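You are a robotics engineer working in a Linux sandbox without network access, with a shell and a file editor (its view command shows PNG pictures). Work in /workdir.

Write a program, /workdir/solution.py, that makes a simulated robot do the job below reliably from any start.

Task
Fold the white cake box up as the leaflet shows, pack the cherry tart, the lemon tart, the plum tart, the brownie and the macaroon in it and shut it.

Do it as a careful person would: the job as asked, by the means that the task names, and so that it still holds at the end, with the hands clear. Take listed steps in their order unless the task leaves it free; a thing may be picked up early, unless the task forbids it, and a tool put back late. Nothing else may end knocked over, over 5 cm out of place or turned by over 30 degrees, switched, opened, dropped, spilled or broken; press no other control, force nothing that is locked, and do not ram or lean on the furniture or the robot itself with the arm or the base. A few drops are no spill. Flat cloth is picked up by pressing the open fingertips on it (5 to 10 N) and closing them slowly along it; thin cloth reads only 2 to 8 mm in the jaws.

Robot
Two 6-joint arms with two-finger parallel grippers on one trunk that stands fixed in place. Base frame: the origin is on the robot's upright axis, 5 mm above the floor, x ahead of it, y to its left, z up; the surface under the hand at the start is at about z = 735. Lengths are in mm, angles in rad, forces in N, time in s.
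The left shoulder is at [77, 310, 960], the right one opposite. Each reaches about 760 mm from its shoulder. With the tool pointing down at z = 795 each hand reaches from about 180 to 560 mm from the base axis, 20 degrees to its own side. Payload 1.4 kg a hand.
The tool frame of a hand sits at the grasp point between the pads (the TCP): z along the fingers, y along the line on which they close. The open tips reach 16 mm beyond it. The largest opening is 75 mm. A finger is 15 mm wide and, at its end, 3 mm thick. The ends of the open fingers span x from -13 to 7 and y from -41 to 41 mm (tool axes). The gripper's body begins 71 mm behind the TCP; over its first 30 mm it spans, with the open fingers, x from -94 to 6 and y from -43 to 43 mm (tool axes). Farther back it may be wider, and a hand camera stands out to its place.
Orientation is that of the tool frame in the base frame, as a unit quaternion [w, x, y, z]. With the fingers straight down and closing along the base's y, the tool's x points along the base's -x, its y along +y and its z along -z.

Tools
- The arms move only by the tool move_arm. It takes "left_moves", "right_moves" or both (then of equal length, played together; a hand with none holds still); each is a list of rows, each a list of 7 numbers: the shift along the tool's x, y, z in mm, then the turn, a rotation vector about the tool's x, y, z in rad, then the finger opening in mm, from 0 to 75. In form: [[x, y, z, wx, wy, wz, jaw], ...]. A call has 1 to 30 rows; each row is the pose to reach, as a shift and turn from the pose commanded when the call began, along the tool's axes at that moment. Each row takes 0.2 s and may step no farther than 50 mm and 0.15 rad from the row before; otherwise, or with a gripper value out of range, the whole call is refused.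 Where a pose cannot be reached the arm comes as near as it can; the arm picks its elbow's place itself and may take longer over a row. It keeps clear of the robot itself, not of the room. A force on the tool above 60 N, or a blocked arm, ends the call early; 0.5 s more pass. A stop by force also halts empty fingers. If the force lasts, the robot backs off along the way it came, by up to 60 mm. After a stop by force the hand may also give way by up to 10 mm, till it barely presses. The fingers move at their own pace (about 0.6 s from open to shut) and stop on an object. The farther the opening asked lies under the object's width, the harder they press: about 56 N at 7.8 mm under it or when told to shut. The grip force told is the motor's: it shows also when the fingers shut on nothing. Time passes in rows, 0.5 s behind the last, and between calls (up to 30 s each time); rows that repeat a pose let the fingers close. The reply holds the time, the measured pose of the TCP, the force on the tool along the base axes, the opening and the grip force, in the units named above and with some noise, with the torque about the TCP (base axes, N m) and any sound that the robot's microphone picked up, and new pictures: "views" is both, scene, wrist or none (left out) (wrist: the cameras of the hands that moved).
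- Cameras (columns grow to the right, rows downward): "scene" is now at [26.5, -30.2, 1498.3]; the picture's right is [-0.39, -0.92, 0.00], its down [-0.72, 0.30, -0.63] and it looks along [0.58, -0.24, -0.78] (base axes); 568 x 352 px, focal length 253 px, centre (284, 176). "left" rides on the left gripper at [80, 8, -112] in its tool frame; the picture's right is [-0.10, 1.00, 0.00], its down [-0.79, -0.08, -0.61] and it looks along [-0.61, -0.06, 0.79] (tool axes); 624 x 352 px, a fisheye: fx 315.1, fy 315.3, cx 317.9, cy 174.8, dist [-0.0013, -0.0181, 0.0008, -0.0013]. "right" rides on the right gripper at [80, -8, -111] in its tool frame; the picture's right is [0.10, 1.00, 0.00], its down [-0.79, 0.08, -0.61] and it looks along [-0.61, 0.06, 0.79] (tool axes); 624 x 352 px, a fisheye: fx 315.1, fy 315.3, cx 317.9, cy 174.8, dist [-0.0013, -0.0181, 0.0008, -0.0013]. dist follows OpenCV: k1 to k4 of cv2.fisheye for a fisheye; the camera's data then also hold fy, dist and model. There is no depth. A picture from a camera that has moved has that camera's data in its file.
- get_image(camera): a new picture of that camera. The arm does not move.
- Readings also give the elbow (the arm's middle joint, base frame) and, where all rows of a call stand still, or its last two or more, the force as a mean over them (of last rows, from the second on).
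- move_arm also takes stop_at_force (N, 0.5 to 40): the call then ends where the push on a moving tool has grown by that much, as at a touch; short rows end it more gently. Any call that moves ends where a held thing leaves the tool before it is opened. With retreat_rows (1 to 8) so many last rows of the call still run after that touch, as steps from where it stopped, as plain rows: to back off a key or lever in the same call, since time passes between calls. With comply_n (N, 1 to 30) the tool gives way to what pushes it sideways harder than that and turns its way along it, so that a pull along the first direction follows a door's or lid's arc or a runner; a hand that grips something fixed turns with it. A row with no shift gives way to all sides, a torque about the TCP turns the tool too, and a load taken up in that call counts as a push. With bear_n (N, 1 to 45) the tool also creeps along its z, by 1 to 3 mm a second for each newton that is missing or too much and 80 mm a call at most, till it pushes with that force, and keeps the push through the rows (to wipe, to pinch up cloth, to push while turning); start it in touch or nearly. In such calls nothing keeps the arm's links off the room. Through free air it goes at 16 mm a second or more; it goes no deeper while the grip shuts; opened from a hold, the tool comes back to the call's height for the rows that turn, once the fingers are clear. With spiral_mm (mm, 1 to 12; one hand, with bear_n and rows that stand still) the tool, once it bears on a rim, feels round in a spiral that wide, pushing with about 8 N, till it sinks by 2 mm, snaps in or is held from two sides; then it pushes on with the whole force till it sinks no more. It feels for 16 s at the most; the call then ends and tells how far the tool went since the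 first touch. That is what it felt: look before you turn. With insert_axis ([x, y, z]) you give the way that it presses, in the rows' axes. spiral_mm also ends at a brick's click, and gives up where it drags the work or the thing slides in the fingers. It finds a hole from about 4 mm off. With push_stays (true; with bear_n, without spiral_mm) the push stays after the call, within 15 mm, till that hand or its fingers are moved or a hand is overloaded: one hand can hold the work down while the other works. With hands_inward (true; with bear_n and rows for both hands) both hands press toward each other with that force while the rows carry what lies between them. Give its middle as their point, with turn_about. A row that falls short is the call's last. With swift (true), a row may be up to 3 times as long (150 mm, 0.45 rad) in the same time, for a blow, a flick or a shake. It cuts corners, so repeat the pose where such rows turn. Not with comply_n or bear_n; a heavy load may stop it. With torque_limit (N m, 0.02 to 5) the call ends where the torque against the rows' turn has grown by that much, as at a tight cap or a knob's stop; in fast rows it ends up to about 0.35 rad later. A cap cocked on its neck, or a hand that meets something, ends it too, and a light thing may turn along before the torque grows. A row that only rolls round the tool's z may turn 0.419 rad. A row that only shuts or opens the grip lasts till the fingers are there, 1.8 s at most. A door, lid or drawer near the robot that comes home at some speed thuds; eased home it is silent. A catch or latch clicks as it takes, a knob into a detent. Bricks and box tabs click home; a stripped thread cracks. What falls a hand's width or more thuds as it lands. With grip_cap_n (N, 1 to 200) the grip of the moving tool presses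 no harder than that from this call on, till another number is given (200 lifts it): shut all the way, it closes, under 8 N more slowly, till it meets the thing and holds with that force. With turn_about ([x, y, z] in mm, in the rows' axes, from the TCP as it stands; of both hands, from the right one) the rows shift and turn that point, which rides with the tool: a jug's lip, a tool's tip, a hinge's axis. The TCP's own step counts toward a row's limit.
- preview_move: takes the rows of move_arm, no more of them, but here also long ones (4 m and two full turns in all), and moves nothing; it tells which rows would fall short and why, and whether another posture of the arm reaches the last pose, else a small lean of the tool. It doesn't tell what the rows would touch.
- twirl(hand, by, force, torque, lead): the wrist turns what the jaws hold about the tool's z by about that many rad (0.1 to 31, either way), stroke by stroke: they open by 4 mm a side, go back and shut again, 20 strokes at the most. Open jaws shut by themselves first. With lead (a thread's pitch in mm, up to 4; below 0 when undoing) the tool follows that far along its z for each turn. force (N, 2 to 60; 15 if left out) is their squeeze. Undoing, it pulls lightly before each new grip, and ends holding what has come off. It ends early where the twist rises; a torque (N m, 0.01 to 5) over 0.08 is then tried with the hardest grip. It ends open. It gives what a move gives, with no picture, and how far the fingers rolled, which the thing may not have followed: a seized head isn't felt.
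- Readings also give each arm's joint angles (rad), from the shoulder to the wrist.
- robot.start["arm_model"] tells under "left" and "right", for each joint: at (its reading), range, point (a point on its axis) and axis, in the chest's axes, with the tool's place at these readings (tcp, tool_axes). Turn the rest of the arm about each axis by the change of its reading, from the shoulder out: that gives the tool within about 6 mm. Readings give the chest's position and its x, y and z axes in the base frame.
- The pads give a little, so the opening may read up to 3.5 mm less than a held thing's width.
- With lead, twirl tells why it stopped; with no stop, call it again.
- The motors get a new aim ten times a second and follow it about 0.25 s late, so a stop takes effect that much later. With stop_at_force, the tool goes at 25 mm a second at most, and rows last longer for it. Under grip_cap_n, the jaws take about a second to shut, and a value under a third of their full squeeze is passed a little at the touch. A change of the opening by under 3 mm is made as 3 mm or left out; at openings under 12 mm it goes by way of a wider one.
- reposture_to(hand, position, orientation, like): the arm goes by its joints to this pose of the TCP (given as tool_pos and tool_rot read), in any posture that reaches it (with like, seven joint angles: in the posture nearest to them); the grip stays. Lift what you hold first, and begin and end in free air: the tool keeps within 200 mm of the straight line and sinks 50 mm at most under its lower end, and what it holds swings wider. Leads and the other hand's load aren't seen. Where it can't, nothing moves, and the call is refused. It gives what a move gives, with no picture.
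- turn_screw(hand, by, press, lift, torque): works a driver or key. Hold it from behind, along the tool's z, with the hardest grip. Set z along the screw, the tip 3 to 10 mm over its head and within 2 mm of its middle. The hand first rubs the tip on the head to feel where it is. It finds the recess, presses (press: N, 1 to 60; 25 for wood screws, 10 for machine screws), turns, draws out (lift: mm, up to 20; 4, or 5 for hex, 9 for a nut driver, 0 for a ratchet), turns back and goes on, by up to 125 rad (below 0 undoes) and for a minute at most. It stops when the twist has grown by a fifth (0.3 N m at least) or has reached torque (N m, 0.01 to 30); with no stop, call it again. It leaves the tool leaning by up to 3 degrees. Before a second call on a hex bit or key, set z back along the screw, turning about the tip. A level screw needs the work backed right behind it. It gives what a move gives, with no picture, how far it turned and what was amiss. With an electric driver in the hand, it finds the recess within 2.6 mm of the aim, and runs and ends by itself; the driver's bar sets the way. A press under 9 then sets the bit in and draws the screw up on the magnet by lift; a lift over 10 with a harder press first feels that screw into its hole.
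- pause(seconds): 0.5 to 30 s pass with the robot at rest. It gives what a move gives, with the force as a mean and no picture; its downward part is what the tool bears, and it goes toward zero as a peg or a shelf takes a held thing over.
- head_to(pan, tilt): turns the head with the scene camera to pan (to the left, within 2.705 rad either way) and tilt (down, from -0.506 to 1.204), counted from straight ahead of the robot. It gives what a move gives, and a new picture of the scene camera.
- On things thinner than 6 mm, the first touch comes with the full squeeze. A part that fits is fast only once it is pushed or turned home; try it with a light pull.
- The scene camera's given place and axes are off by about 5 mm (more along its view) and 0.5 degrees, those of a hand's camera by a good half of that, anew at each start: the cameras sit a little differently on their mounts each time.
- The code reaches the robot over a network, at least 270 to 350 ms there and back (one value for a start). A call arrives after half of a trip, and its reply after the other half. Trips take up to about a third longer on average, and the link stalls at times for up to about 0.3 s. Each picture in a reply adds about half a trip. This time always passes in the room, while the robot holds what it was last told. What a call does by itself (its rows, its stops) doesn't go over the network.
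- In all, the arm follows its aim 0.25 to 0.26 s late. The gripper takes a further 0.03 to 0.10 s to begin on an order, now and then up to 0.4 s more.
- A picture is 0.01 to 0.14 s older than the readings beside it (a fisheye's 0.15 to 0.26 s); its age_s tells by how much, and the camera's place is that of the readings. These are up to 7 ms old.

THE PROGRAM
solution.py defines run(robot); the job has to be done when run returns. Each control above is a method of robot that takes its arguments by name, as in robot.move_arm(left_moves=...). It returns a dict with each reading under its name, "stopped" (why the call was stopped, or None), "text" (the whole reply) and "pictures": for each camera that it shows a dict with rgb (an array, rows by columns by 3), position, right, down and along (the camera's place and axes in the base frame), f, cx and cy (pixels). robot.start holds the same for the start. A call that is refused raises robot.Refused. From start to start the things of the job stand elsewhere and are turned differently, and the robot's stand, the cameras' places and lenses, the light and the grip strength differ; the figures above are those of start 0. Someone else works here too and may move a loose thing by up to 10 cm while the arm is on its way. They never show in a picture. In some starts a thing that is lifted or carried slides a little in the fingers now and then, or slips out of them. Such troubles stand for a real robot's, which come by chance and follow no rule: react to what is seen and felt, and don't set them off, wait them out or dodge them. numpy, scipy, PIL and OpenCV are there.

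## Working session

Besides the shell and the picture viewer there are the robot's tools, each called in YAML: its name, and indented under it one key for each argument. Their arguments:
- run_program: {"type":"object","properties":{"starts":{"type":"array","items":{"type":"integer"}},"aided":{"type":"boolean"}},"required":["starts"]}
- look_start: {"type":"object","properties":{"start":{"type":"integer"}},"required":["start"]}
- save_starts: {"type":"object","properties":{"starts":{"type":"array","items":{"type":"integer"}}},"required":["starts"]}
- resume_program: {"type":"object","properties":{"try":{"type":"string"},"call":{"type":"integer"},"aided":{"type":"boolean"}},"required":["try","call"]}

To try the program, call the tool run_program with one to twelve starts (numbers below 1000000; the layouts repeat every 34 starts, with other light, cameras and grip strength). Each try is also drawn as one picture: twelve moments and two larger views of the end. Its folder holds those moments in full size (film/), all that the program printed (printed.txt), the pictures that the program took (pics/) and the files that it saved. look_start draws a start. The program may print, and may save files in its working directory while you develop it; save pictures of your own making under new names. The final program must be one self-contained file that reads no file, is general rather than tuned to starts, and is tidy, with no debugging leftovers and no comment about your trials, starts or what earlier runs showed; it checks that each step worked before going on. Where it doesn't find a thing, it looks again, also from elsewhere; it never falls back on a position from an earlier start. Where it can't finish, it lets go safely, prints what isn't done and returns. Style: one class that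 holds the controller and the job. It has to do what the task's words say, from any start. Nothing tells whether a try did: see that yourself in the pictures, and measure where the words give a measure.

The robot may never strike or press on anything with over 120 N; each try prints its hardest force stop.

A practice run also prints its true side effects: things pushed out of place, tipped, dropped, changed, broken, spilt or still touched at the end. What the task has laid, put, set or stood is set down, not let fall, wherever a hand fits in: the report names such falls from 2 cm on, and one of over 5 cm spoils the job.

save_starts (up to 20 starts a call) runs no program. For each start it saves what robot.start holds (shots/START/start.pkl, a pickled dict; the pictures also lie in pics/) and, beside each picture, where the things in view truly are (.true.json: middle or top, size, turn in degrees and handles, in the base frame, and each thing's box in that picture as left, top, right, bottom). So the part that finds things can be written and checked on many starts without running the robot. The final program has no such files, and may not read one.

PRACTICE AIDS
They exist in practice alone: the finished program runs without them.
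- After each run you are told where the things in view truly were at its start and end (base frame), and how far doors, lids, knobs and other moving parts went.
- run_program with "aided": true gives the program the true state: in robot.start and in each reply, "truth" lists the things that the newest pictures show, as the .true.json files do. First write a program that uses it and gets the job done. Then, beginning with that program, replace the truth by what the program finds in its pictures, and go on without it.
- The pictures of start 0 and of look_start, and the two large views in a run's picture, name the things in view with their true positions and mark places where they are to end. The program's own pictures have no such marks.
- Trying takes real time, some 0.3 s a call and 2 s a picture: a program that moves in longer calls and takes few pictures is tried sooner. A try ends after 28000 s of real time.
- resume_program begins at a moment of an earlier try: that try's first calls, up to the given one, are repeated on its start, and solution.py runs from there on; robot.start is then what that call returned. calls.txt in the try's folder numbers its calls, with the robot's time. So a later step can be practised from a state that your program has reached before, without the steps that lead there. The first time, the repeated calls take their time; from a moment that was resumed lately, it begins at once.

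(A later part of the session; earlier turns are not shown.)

View /tmp/a.png

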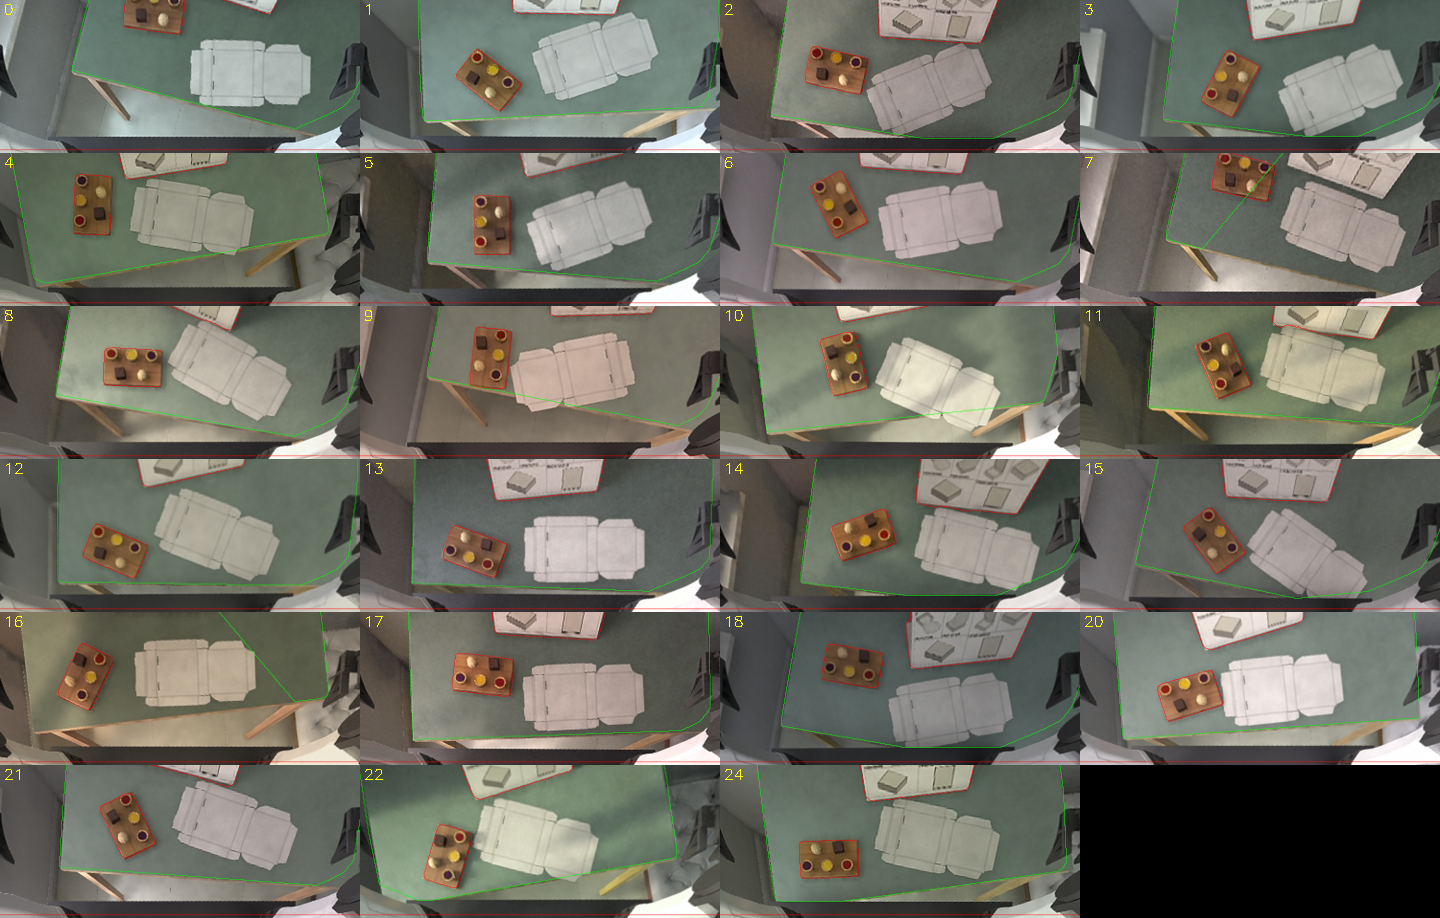

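```bash
cd /workdir && python3 - <<'P'
f='dev/p3_survey.py'; s=open(f).read()
s=s.replace("""        top &= beyond_edge(np.clip(greenness - .65, -.25, .25) * (top & shown & ~blank & ~grown(board, 3)))
""","""        doubtful = shown & ~blank & ~grown(board, 3) & (GRID[..., 0] < self.x[0])
        top &= beyond_edge(top * np.where(doubtful, np.clip(greenness - .65, -.25, .25), .05))
""")
open(f,'w').write(s)
P
dev/mk.sh; rm -f /tmp/*.png; python3 dev/tab.py 0 2 3 4 7 8 9 10 11 14 16 22
```

```text
(no output)
```

View /tmp/a.png

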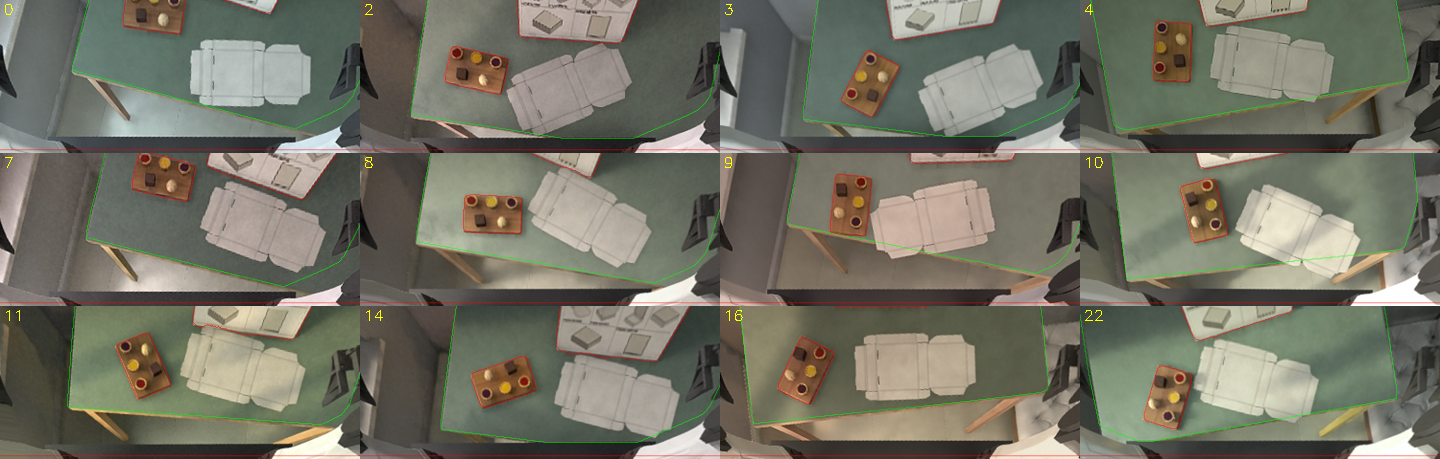

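```bash
cd /workdir && cat >> dev/dbg.py <<'P'
def rep(s,h,cr,*names):
    F=inverse(s.crease(cr)); T=F@s.tool(h); r=s.reading; w=r[h+'_gripper_width']; j=w/2+1.2
    s.say(sorted(apply(T,TIP+[[0,j,0],[0,-j,0]])[:,1:].round().astype(int).tolist()),round(np.degrees(np.arctan2(T[1,2],-T[2,2]))),'F',(F[:3,:3]@r[h+'_ft_force']).round(),'w',w,'g',r[h+'_grasp_force'],[round(s.truth[k]['now']) if s.tt.get(k)==s.ncall else '-' for k in names],s.truth['white cake box']['centre'],s.truth['white cake box']['tilt'])
P
cat > dev/e_roll.py <<'P'
def exp(s):
    roller,holder=Stance('left',1,45,0),Stance('right',1,-50,12); frame=s.crease('front'); R=lambda: rep(s,'left','front','front','top','inner')
    def at(lean,jaw,height=0.,press=0.,out=8.5): return s.fingertip(frame,roller,(out,height),-lean,jaw,(0,-press),jaw/2+2.5)
    held=partial(s.astride,frame,holder,34)
    s.move(left=[at(62,64,14,out=30),at(62,64,10),at(62,64,-1)._replace(speed=30),at(62,64,press=26)],speed=80,hold=1); R()
    path=[(62,64),(50,58),(41,52),(34,44),(27,35),(20,26),(15,20)]
    for k in range(1,7):
        s.move(left=[at(*p,press=26) for p in finer(path[k-1:k+1],3)],speed=35,hold=1,grip=22); R()
    s.move(right=[held(TILT,68,press=PRESS),held(TILT,68,press=6),held(TILT,68,4),held(TILT,68,70)],speed=80,grip=200); R()
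    s.loosen(front=(89,2),top=(78,5),inner=(101,5),sideR=(89,2),sideL=(89,2),fearR=(90,1),fearL=(90,1)); s.park('right'); R()
    a=partial(s.fingertip,frame,s.upright(roller)[1])
    s.move(left=[a((-7,3),-3,0,(0,-10))],speed=40,hold=2); R()
    s.move(left=[a((-3.4,3),0,0,(0,-8))],hold=4,grip=200); R()
    s.move(left=[a((-3.4,3),10,0,(0,-15))],speed=40,hold=2); R()
    s.move(left=[a((-3.4,3),0,0,(0,-8))],speed=40,hold=2); R()
    s.move(left=[a((-3.4,6),0,0)]+[a((-3.4,8),0,40)]*3+[a((-3.4,70),0,40)],speed=80,hold=2); R()
P
dev/mk.sh dev/e_roll.py runs/055_start24 120; python3 dev/fake.py 24 | tail -2
```

```text
134 [[-25, 71], [18, 71]] 0 F [-5.  2.  1.] w 40.0 g 0.1 ['-', '-', '-'] [458.0, -119.0, 751.0] 0
134 END t 591 cpu 1
```

resume_program:
  try: "055_start24"
  call: 120
  aided: true

```text
start 24: the program ran to its end; ended at 592 s after 14 calls; force stops 0; side effects: none; picture: runs/058_start24/film.png
truly, at the start (base frame, mm): white cake box middle [458.0, -119.0, 751.0], turned 168.0 degrees; cherry tart middle [326.0, 176.0, 773.0], turned -88.0 degrees; white cake box inside top [458.0, -120.0, 753.0], turned 168.0 degrees; lemon tart middle [324.0, 256.0, 773.0], turned -51.0 degrees; plum tart middle [322.0, 336.0, 773.0], turned -14.0 degrees; brownie middle [400.0, 214.0, 774.0], turned -80.0 degrees; macaroon middle [398.0, 304.0, 774.0], turned -88.0 degrees; cooling board middle [361.0, 257.0, 756.0], turned 2.0 degrees; white cake box right front ear middle [367.0, 12.0, 751.0], turned to 0.0 degrees (shut 90.0, open 0.0); white cake box right side middle [344.0, -94.0, 751.0], turned to 0.0 degrees (shut 90.0, open 0.0); white cake box right back ear middle [322.0, -198.0, 751.0], turned to 0.0 degrees (shut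 90.0, open 0.0); white cake box front wall middle [481.0, -14.0, 751.0], turned to -0.0 degrees (shut 90.0, open 0.0); white cake box wall top middle [486.0, 10.0, 751.0], turned to -0.0 degrees (shut 90.0, open 0.0); white cake box inner wall middle [490.0, 33.0, 751.0], turned to 0.0 degrees (shut 90.0, open 0.0); white cake box back wall middle [436.0, -223.0, 751.0], turned to -0.0 degrees (shut 90.0, open 0.0); white cake box right lid wing middle [309.0, -303.0, 751.0], turned to 0.0 degrees (shut 90.0, open 0.0)
truly, at the end (base frame, mm): white cake box middle [411.0, -80.0, 751.0], turned -168.0 degrees; cherry tart middle [326.0, 176.0, 773.0], turned -88.0 degrees; white cake box inside top [411.0, -82.0, 753.0], turned -168.0 degrees; lemon tart middle [324.0, 256.0, 773.0], turned -51.0 degrees; plum tart middle [322.0, 336.0, 773.0], turned -14.0 degrees; brownie middle [400.0, 214.0, 774.0], turned -80.0 degrees; macaroon middle [398.0, 304.0, 774.0], turned -88.0 degrees; white cake box wall top middle [392.0, 10.0, 794.0], turned to 67.0 degrees (shut 90.0, open 0.0); white cake box inner wall middle [396.0, -11.0, 787.0], turned to 57.6 degrees (shut 90.0, open 0.0); white cake box front wall middle [392.0, 9.0, 772.0], turned to 78.7 degrees (shut 90.0, open 0.0); white cake box left side middle [505.0, -60.0, 772.0], turned to 88.9 degrees (shut 90.0, open 0.0); white cake box right front ear middle [324.0, -13.0, 772.0], turned to 88.6 degrees (shut 90.0, open 0.0); white cake box right side middle [316.0, -100.0, 772.0], turned to 88.9 degrees (shut 90.0, open 0.0); white cake box left back ear middle [500.0, -147.0, 772.0], turned to 89.0 degrees (shut 90.0, open 0.0); white cake box back wall middle [432.0, -185.0, 751.0], turned to -0.2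 degrees (shut 90.0, open 0.0); white cake box right back ear middle [356.0, -177.0, 772.0], turned to 88.7 degrees (shut 90.0, open 0.0)
truly, parts that move: white cake box right front ear turns from 90 (shut) to 0 (open) degrees: 0 at the start, -0.7 to 145.2 on the way, 88.6 at the end; white cake box right side turns from 90 (shut) to 0 (open) degrees: 0 at the start, 0 to 99 on the way, 88.9 at the end; white cake box right back ear turns from 90 (shut) to 0 (open) degrees: 0 at the start, -0.7 to 172 on the way, 88.7 at the end; white cake box front wall turns from 90 (shut) to 0 (open) degrees: -0 at the start, -0.1 to 90.7 on the way, 78.7 at the end; white cake box wall top turns from 90 (shut) to 0 (open) degrees: -0 at the start, -0 to 139.6 on the way, 67 at the end; white cake box inner wall turns from 90 (shut) to 0 (open) degrees: 0 at the start, 0 to 121 on the way, 57.6 at the end; white cake box back wall turns from 90 (shut) to 0 (open) degrees: -0 at the start, -1.3 to -0 on the way, -0.2 at the end; white cake box right lid wing turns from 90 (shut) to 0 (open) degrees: 0 at the start, 0 to 0.1 on the way, 0.1 at the end
```

```bash
cd /workdir && cat runs/058_start24/notes.txt
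```

```text
121 [[-18, 45], [15, -11]] -60 F [ 2. -1. 27.] w 62.4 g 0.0 [79, 72, 3] [411.0, -81.0, 751.0] 0
122 [[-26, 36], [14, -10]] -49 F [-0.  2. 26.] w 58.5 g 0.1 [86, 81, 7] [411.0, -81.0, 751.0] 0
123 [[-28, 28], [13, -9]] -42 F [ 0.  3. 26.] w 53.5 g 7.7 [90, 88, 9] [411.0, -81.0, 751.0] 0
124 [[-28, 28], [10, -1]] -37 F [ 1.  6. 28.] w 45.4 g 6.8 [90, 88, 10] [411.0, -81.0, 751.0] 0
125 [[-28, 27], [7, 7]] -31 F [-2.  7. 30.] w 37.8 g 21.1 [90, 87, 10] [411.0, -81.0, 751.0] 0
126 [[-29, 27], [6, 12]] -25 F [-2.  8. 31.] w 35.6 g 18.3 [90, 87, 12] [411.0, -81.0, 751.0] 0
127 [[-29, 27], [6, 15]] -20 F [-2.  8. 33.] w 34.2 g 21.8 [90, 86, 13] [411.0, -81.0, 751.0] 0
128 [[-29, 27], [6, 15]] -20 F [-2.  8. 34.] w 34.2 g 20.8 [90, 86, 14] [411.0, -81.0, 751.0] 0
129 [[-28, 27], [6, 15]] -20 F [-2.  6. 34.] w 33.9 g 19.6 [90, 86, 14] [412.0, -81.0, 751.0] 0
130 [[-32, 36], [2, 32]] -7 F [ 0.  4. 22.] w 31.6 g 18.9 [90, 85, 16] [412.0, -81.0, 751.0] 0
131 [[-32, 36], [2, 33]] -5 F [-1.  5. 19.] w 30.8 g 52.3 [90, 82, 23] [412.0, -81.0, 751.0] 0
132 [[-11, 28], [1, 30]] 8 F [ 1.  2. 25.] w 9.2 g 57.7 [91, 66, 114] [412.0, -82.0, 751.0] 0
133 [[-9, 31], [1, 30]] -1 F [ 1. -1. 18.] w 7.8 g 57.5 [91, 58, 121] [412.0, -82.0, 754.0] 2
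134 [[-24, 69], [18, 69]] 0 F [ 5. -6.  0.] w 39.8 g 0.1 [79, 67, 58] [411.0, -80.0, 751.0] 0
134 END t 592 cpu 1
```

```bash
cd /workdir && cat > dev/e_roll.py <<'P'
def exp(s):
    roller,holder=Stance('left',1,45,0),Stance('right',1,-50,12); frame=s.crease('front'); R=lambda: rep(s,'left','front','front','top','inner')
    def at(lean,jaw,height=0.,press=0.,out=6.5): return s.fingertip(frame,roller,(out,height),-lean,jaw,(0,-press),jaw/2+2.5)
    held=partial(s.astride,frame,holder,34)
    s.move(right=[held(TILT,s.goal['right'].jaw-10,press=PRESS)],hold=3,grip=13); rep(s,'right','front','front','top','inner')
    s.move(left=[at(57,73,8),at(57,73,-1)._replace(speed=30),at(57,73,press=26)],speed=80,hold=1); R()
    path=[(57,73),(48,65),(40,56),(32,46),(25,36),(18,26),(12,18)]
    for k in range(1,7):
        s.move(left=[at(*p,press=26) for p in finer(path[k-1:k+1],3)],speed=35,hold=1,grip=200); R()
        if k==2:
            s.move(right=[held(TILT,68,press=PRESS),held(TILT,68,press=6),held(TILT,68,4),held(TILT,68,70)],speed=80,grip=200); R()
            s.loosen(front=(89,2),top=(88,5),inner=(11,5),sideR=(89,2),sideL=(89,2),fearR=(90,1),fearL=(90,1)); s.park('right')
    a=partial(s.fingertip,frame,s.upright(roller)[1])
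    s.move(left=[a((-5,3),-3,12,(0,-10))],speed=40,hold=2); R()
    s.move(left=[a((-3.4,3),0,0,(0,-8))],hold=4,grip=200); R()
    s.move(left=[a((-3.4,3),10,0,(0,-15))],speed=40,hold=2); R()
    s.move(left=[a((-3.4,3),0,0,(0,-8))],speed=40,hold=2); R()
    s.move(left=[a((-3.4,6),0,0)]+[a((-3.4,8),0,40)]*3+[a((-3.4,70),0,40)],speed=80,hold=2); R()
P
dev/mk.sh dev/e_roll.py runs/055_start24 120; python3 dev/fake.py 24 | tail -1
```

```text
135 END t 592 cpu 1
```

resume_program:
  try: "055_start24"
  call: 120
  aided: true

```text
start 24: the program ran to its end; ended at 568 s after 4 calls; force stops 0; side effects: cake box front is still touched; cake box inner is still touched; picture: runs/059_start24/film.png
truly, at the start (base frame, mm): white cake box middle [458.0, -119.0, 751.0], turned 168.0 degrees; cherry tart middle [326.0, 176.0, 773.0], turned -88.0 degrees; white cake box inside top [458.0, -120.0, 753.0], turned 168.0 degrees; lemon tart middle [324.0, 256.0, 773.0], turned -51.0 degrees; plum tart middle [322.0, 336.0, 773.0], turned -14.0 degrees; brownie middle [400.0, 214.0, 774.0], turned -80.0 degrees; macaroon middle [398.0, 304.0, 774.0], turned -88.0 degrees; cooling board middle [361.0, 257.0, 756.0], turned 2.0 degrees; white cake box right front ear middle [367.0, 12.0, 751.0], turned to 0.0 degrees (shut 90.0, open 0.0); white cake box right side middle [344.0, -94.0, 751.0], turned to 0.0 degrees (shut 90.0, open 0.0); white cake box right back ear middle [322.0, -198.0, 751.0], turned to 0.0 degrees (shut 90.0, open 0.0); white cake box front wall middle [481.0, -14.0, 751.0], turned to -0.0 degrees (shut 90.0, open 0.0); white cake box wall top middle [486.0, 10.0, 751.0], turned to -0.0 degrees (shut 90.0, open 0.0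); white cake box inner wall middle [490.0, 33.0, 751.0], turned to 0.0 degrees (shut 90.0, open 0.0); white cake box back wall middle [436.0, -223.0, 751.0], turned to -0.0 degrees (shut 90.0, open 0.0); white cake box right lid wing middle [309.0, -303.0, 751.0], turned to 0.0 degrees (shut 90.0, open 0.0)
truly, at the end (base frame, mm): white cake box middle [409.0, -84.0, 752.0], turned -167.0 degrees; cherry tart middle [326.0, 176.0, 773.0], turned -88.0 degrees; white cake box inside top [410.0, -86.0, 753.0], turned -167.0 degrees; lemon tart middle [324.0, 256.0, 773.0], turned -51.0 degrees; plum tart middle [322.0, 336.0, 773.0], turned -14.0 degrees; brownie middle [400.0, 214.0, 774.0], turned -80.0 degrees; macaroon middle [398.0, 304.0, 774.0], turned -88.0 degrees; white cake box right front ear middle [322.0, -19.0, 773.0], turned to 92.2 degrees (shut 90.0, open 0.0); white cake box inner wall middle [394.0, -15.0, 792.0], turned to 13.4 degrees (shut 90.0, open 0.0); white cake box front wall middle [389.0, 6.0, 772.0], turned to 74.3 degrees (shut 90.0, open 0.0); white cake box wall top middle [389.0, 8.0, 793.0], turned to 94.5 degrees (shut 90.0, open 0.0); white cake box right side middle [315.0, -105.0, 772.0], turned to 90.1 degrees (shut 90.0, open 0.0); white cake box left side middle [503.0, -63.0, 773.0], turned to 90.1 degrees (shut 90.0, open 0.0); white cake box right back ear middle [356.0, -182.0, 772.0], turned to 88.8 degrees (shut 90.0, open 0.0); white cake box left back ear middle [499.0, -149.0, 772.0], turned to 89.1 degrees (shut 90.0, open 0.0); white cake box back wall middle [433.0, -189.0, 752.0], turned to 0.2 degrees (shut 90.0, open 0.0)
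truly, parts that move: white cake box right front ear turns from 90 (shut) to 0 (open) degrees: 0 at the start, 0 to 101.5 on the way, 92.2 at the end; white cake box right side turns from 90 (shut) to 0 (open) degrees: 0 at the start, 0 to 90.1 on the way, 90.1 at the end; white cake box right back ear turns from 90 (shut) to 0 (open) degrees: 0 at the start, 0 to 88.8 on the way, 88.8 at the end; white cake box front wall turns from 90 (shut) to 0 (open) degrees: -0 at the start, -0 to 79.7 on the way, 74.3 at the end; white cake box wall top turns from 90 (shut) to 0 (open) degrees: -0 at the start, -0 to 95 on the way, 94.5 at the end; white cake box inner wall turns from 90 (shut) to 0 (open) degrees: 0 at the start, 0 to 13.4 on the way, 13.4 at the end; white cake box back wall turns from 90 (shut) to 0 (open) degrees: -0 at the start, -0 to 0.4 on the way, 0.2 at the end; white cake box right lid wing turns from 90 (shut) to 0 (open) degrees: 0 at the start, 0 to 0 on the way, 0 at the end
```

```bash
cd /workdir && cat runs/059_start24/notes.txt
```

```text
121 [[-33, 0], [12, 29]] 33 F [-2.  3. 24.] w 51.0 g 9.1 [80, 68, 2] [411.0, -81.0, 751.0] 0
122 [[-32, 52], [12, -11]] -55 F [ 0. -2. 27.] w 74.2 g 0.0 [79, 70, 4] [411.0, -81.0, 751.0] 0
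123 [[-36, 38], [9, -10]] -46 F [-1. -1. 25.] w 63.8 g 0.0 [78, 87, 6] [412.0, -80.0, 751.0] 0
124 !! stopped stopped in row 5 (left hand): the held thing left the tool; the commanded pose is now the measured one exp
124 EXC Trouble('a move ended early (stopped in row 5 (left hand): the held thing left the tool; the commanded pose is now the measured one)') ['move:450']
124 END t 568 cpu 0
```

```bash
cd /workdir && python3 - <<'P'
import sys; sys.path[:0]=['/workdir','/workdir/dev']
from ov import *
for run,a,b in(('055_start24',128,153),('055_start16',108,131)):
    L=load(run)
    for n in range(a,b):
        s,r,e=at(L,n)
        if 'park' in e['tag'] and 'left_moves' in e['args'] or e['args'].get('hand')=='left':
            g=S.gap(s.forward('left',s.aim['left'])[0],s.forward('left',s.joints('left'))[0]); print(run,n,e['tag'],g[:3],np.degrees(g[3:]),((s.joints('left')-s.aim['left'])*1000).round(),r['t'])
P
```

```text
055_start24 129 let_go/lift_off/park [ 3.1  1.7 -1.2] [ 0.3  0.1 -0. ] [ 5. 12. -7. -6.  5.  5.] 591.4
055_start24 130 work/attempt/look_again [ 1.9  1.6 -1.4] [ 0.3  0.2 -0. ] [ 3.  9. -3. -6.  5.  3.] 592.4
055_start24 143 let_go/lift_off/park [ 2.5 -0.6  4.4] [ 0.8 -0.1  0.2] [ 12.  -1. -16.   8.  10.  15.] 644.5
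055_start24 144 work/attempt/look_again [-0.1  0.1  1. ] [0.3 0.  0.3] [ 1. -1. -2.  2.  4.  6.] 645.5
055_start24 152 attempt/fold_flap/park [ 2.7  2.1 -1.3] [0.2 0.1 0.3] [ 1. 13. -8. -5.  3.  6.] 683.2
055_start16 112 let_go/lift_off/park [ 4.1 -1.8  0.9] [ 1.5 -1.4  0. ] [ 17. -23.  14. -26.   4.  17.] 538.5
055_start16 115 work/attempt/look_again [-0.8 -1.4 -1. ] [0.1 0.  0. ] [ 3. -7. 11. -5.  1.  3.] 546.6
055_start16 129 let_go/lift_off/park [ 1.6  0.2 -0.2] [ 0.1 -0.1  0.2] [ 3.  3. -4. -2. -0.  6.] 607.0
055_start16 130 work/attempt/look_again [ 1.6  0.1 -0.2] [ 0.1 -0.1  0.3] [ 3.  3. -4. -2. -0.  8.] 608.0
```

```bash
cd /workdir && python3 - <<'P'
f='dev/p1_arm.py'; s=open(f).read()
s=s.replace('''    def move(self, speed=200., hold=0, views=None, grip=None, **ways):
        """Takes one or both hands through their waypoints, and holds the last for some rows."""''',
'''    def move(self, speed=200., hold=0, views=None, grip=None, slips=4, **ways):
        """Takes one or both hands through their waypoints, and holds the last for some rows.

        The robot stops when the card slides out of a grip; the move is then taken up again, so many times at most.
        """''')
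s=s.replace('''                raise Trouble(f"a move ended early ({reply['stopped'] or 'out of reach'})")
''','''                self.adrift.update(rows)
                slip = re.search(r'row (\\d+).*left the tool', reply['stopped'] or '')
                if not (slip and slips):
                    raise Trouble(f"a move ended early ({reply['stopped'] or 'out of reach'})")
                done = min(int(part[int(slip[1]) - 1]), count - 1)
                return self.move(speed, 0, views, grip, slips - 1, **{hand: own[done:] for hand, own in rows.items()})
''')
s=s.replace("        self.calibrated = set()\n","        self.calibrated, self.adrift = set(), set()\n")
s=s.replace('''    def park(self, *hands):
        for hand in hands:
            if np.abs(gap(self.goal[hand].pose, PARKED[hand].pose)).max() > .01:
                self.travel(hand, PARKED[hand].pose, 75., grip=200)
''','''    def park(self, *hands):
        """Takes hands out of the way. After a stop, which shifts an arm's command, that is set anew."""
        for hand in hands:
            if np.abs(gap(self.goal[hand].pose, PARKED[hand].pose)).max() > .01:
                self.travel(hand, PARKED[hand].pose, 75., grip=200)
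            if hand in self.adrift:
                tool = self.forward(hand, self.aim[hand])[0]
                self.call('reposture_to', hand=hand, position=tool[:3, 3].tolist(), like=np.insert(self.aim[hand], 2, 0).tolist(),
                          orientation=np.roll(Rotation.from_matrix(tool[:3, :3]).as_quat(), 1).tolist())
                self.adrift.remove(hand)
''')
open(f,'w').write(s)
f='dev/p0_head.py'; s=open(f).read()
s=s.replace("from collections import namedtuple","import re\nfrom collections import namedtuple")
open(f,'w').write(s)
f='dev/p8_job.py'; s=open(f).read()
a=s.index('        """After a failure: sets'); b=s.index("        hand = HANDS[self.failures % 2]")
s=s[:a]+'        """Finds how the box is after a failure."""\n'+s[b:]
open(f,'w').write(s)
f='dev/e_roll.py'; s=open(f).read()
s=s.replace("hold=3,grip=13)","hold=3,grip=25)").replace("57,73","58,71")
open(f,'w').write(s)
P
sed -i "s/s.say('!! stopped',r\['stopped'\],stack\[-1\])/s.say('!!',r['stopped'][:75],stack[-1])/" dev/dbg.py
dev/mk.sh dev/e_roll.py runs/055_start24 120; python3 dev/fake.py 24 | tail -1
```

```text
135 END t 592 cpu 1
```

resume_program:
  try: "055_start24"
  call: 120
  aided: true

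```text
start 24: the program ran to its end; ended at 593 s after 15 calls; force stops 0; side effects: none; picture: runs/060_start24/film.png
truly, at the start (base frame, mm): white cake box middle [458.0, -119.0, 751.0], turned 168.0 degrees; cherry tart middle [326.0, 176.0, 773.0], turned -88.0 degrees; white cake box inside top [458.0, -120.0, 753.0], turned 168.0 degrees; lemon tart middle [324.0, 256.0, 773.0], turned -51.0 degrees; plum tart middle [322.0, 336.0, 773.0], turned -14.0 degrees; brownie middle [400.0, 214.0, 774.0], turned -80.0 degrees; macaroon middle [398.0, 304.0, 774.0], turned -88.0 degrees; cooling board middle [361.0, 257.0, 756.0], turned 2.0 degrees; white cake box right front ear middle [367.0, 12.0, 751.0], turned to 0.0 degrees (shut 90.0, open 0.0); white cake box right side middle [344.0, -94.0, 751.0], turned to 0.0 degrees (shut 90.0, open 0.0); white cake box right back ear middle [322.0, -198.0, 751.0], turned to 0.0 degrees (shut 90.0, open 0.0); white cake box front wall middle [481.0, -14.0, 751.0], turned to -0.0 degrees (shut 90.0, open 0.0); white cake box wall top middle [486.0, 10.0, 751.0], turned to -0.0 degrees (shut 90.0, open 0.0); white cake box inner wall middle [490.0, 33.0, 751.0], turned to 0.0 degrees (shut 90.0, open 0.0); white cake box back wall middle [436.0, -223.0, 751.0], turned to -0.0 degrees (shut 90.0, open 0.0); white cake box right lid wing middle [309.0, -303.0, 751.0], turned to 0.0 degrees (shut 90.0, open 0.0)
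truly, at the end (base frame, mm): white cake box middle [410.0, -97.0, 751.0], turned -166.0 degrees; cherry tart middle [326.0, 176.0, 773.0], turned -88.0 degrees; white cake box inside top [410.0, -99.0, 753.0], turned -166.0 degrees; lemon tart middle [324.0, 256.0, 773.0], turned -51.0 degrees; plum tart middle [322.0, 336.0, 773.0], turned -14.0 degrees; brownie middle [400.0, 214.0, 774.0], turned -80.0 degrees; macaroon middle [398.0, 304.0, 774.0], turned -88.0 degrees; white cake box inner wall middle [386.0, 0.0, 802.0], turned to 3.8 degrees (shut 90.0, open 0.0); white cake box left front ear middle [462.0, 6.0, 776.0], turned to 80.3 degrees (shut 90.0, open 0.0); white cake box wall top middle [382.0, 13.0, 783.0], turned to 77.4 degrees (shut 90.0, open 0.0); white cake box front wall middle [385.0, 1.0, 766.0], turned to 44.6 degrees (shut 90.0, open 0.0); white cake box left side middle [507.0, -73.0, 772.0], turned to 78.9 degrees (shut 90.0, open 0.0); white cake box right front ear middle [315.0, -29.0, 777.0], turned to 78.1 degrees (shut 90.0, open 0.0); white cake box right side middle [312.0, -121.0, 772.0], turned to 78.2 degrees (shut 90.0, open 0.0); white cake box left back ear middle [505.0, -160.0, 776.0], turned to 89.0 degrees (shut 90.0, open 0.0); white cake box back wall middle [435.0, -201.0, 751.0], turned to -0.0 degrees (shut 90.0, open 0.0)
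truly, parts that move: white cake box right front ear turns from 90 (shut) to 0 (open) degrees: 0 at the start, 0 to 95.4 on the way, 78.1 at the end; white cake box right side turns from 90 (shut) to 0 (open) degrees: 0 at the start, 0 to 86 on the way, 78.2 at the end; white cake box right back ear turns from 90 (shut) to 0 (open) degrees: 0 at the start, 0 to 88.8 on the way, 88.8 at the end; white cake box front wall turns from 90 (shut) to 0 (open) degrees: -0 at the start, -0 to 78.6 on the way, 44.6 at the end; white cake box wall top turns from 90 (shut) to 0 (open) degrees: -0 at the start, -0 to 94.5 on the way, 77.4 at the end; white cake box inner wall turns from 90 (shut) to 0 (open) degrees: 0 at the start, 0 to 16.5 on the way, 3.8 at the end; white cake box back wall turns from 90 (shut) to 0 (open) degrees: -0 at the start, -0 to 0.6 on the way, -0 at the end; white cake box right lid wing turns from 90 (shut) to 0 (open) degrees: 0 at the start, 0 to 0 on the way, 0 at the end
```

```bash
cd /workdir && cat runs/060_start24/notes.txt
```

```text
121 [[-20, 0], [18, 27]] 35 F [ 0.  7. 19.] w 45.1 g 9.0 [70, 71, 2] [411.0, -81.0, 751.0] 0
122 [[-29, 49], [12, -11]] -55 F [-1. -2. 27.] w 70.6 g 0.0 [69, 77, 3] [412.0, -81.0, 751.0] 0
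123 [[-36, 39], [10, -10]] -47 F [ 1. -0. 26.] w 65.0 g 0.0 [69, 84, 5] [412.0, -81.0, 751.0] 0
124 [[-34, 24], [11, -11]] -38 F [-1. -1. 28.] w 55.2 g 0.1 [64, 94, 7] [413.0, -80.0, 751.0] 0
125 [[-34, 24], [11, -11]] -38 F [-2. -1. 28.] w 54.9 g 0.0 [45, 77, 6] [413.0, -85.0, 751.0] 0
127 [[-33, 16], [10, -10]] -31 F [-1.  0. 26.] w 47.6 g 0.1 [45, 77, 6] [413.0, -88.0, 752.0] 1
128 [[-31, 9], [10, -10]] -25 F [-1.  1. 27.] w 42.8 g 55.4 [46, 77, 12] [413.0, -90.0, 753.0] 1
129 [[-33, 5], [10, -10]] -19 F [-2.  1. 28.] w 42.6 g 55.4 [46, 80, 15] [414.0, -94.0, 754.0] 1
130 [[-34, 2], [10, -9]] -14 F [-1.  1. 28.] w 42.6 g 54.2 [46, 85, 16] [414.0, -97.0, 754.0] 1
131 [[-36, 5], [8, 0]] -7 F [2. 2. 9.] w 42.0 g 51.8 [51, 85, 16] [410.0, -97.0, 754.0] 1
132 [[-36, 4], [8, 0]] -5 F [1. 3. 8.] w 41.7 g 49.4 [54, 84, 16] [410.0, -97.0, 753.0] 1
133 [[-36, 1], [6, 4]] 4 F [ 1.  5. 17.] w 40.6 g 56.3 [65, 78, 16] [410.0, -97.0, 751.0] 0
134 [[-32, 2], [11, 0]] -3 F [ 4. -3.  8.] w 39.8 g 51.0 [52, 81, 16] [410.0, -97.0, 751.0] 0
135 [[-24, 67], [18, 67]] 0 F [ 6. -7. -0.] w 39.8 g 0.0 [45, 77, 4] [410.0, -97.0, 751.0] 0
135 END t 593 cpu 1
```

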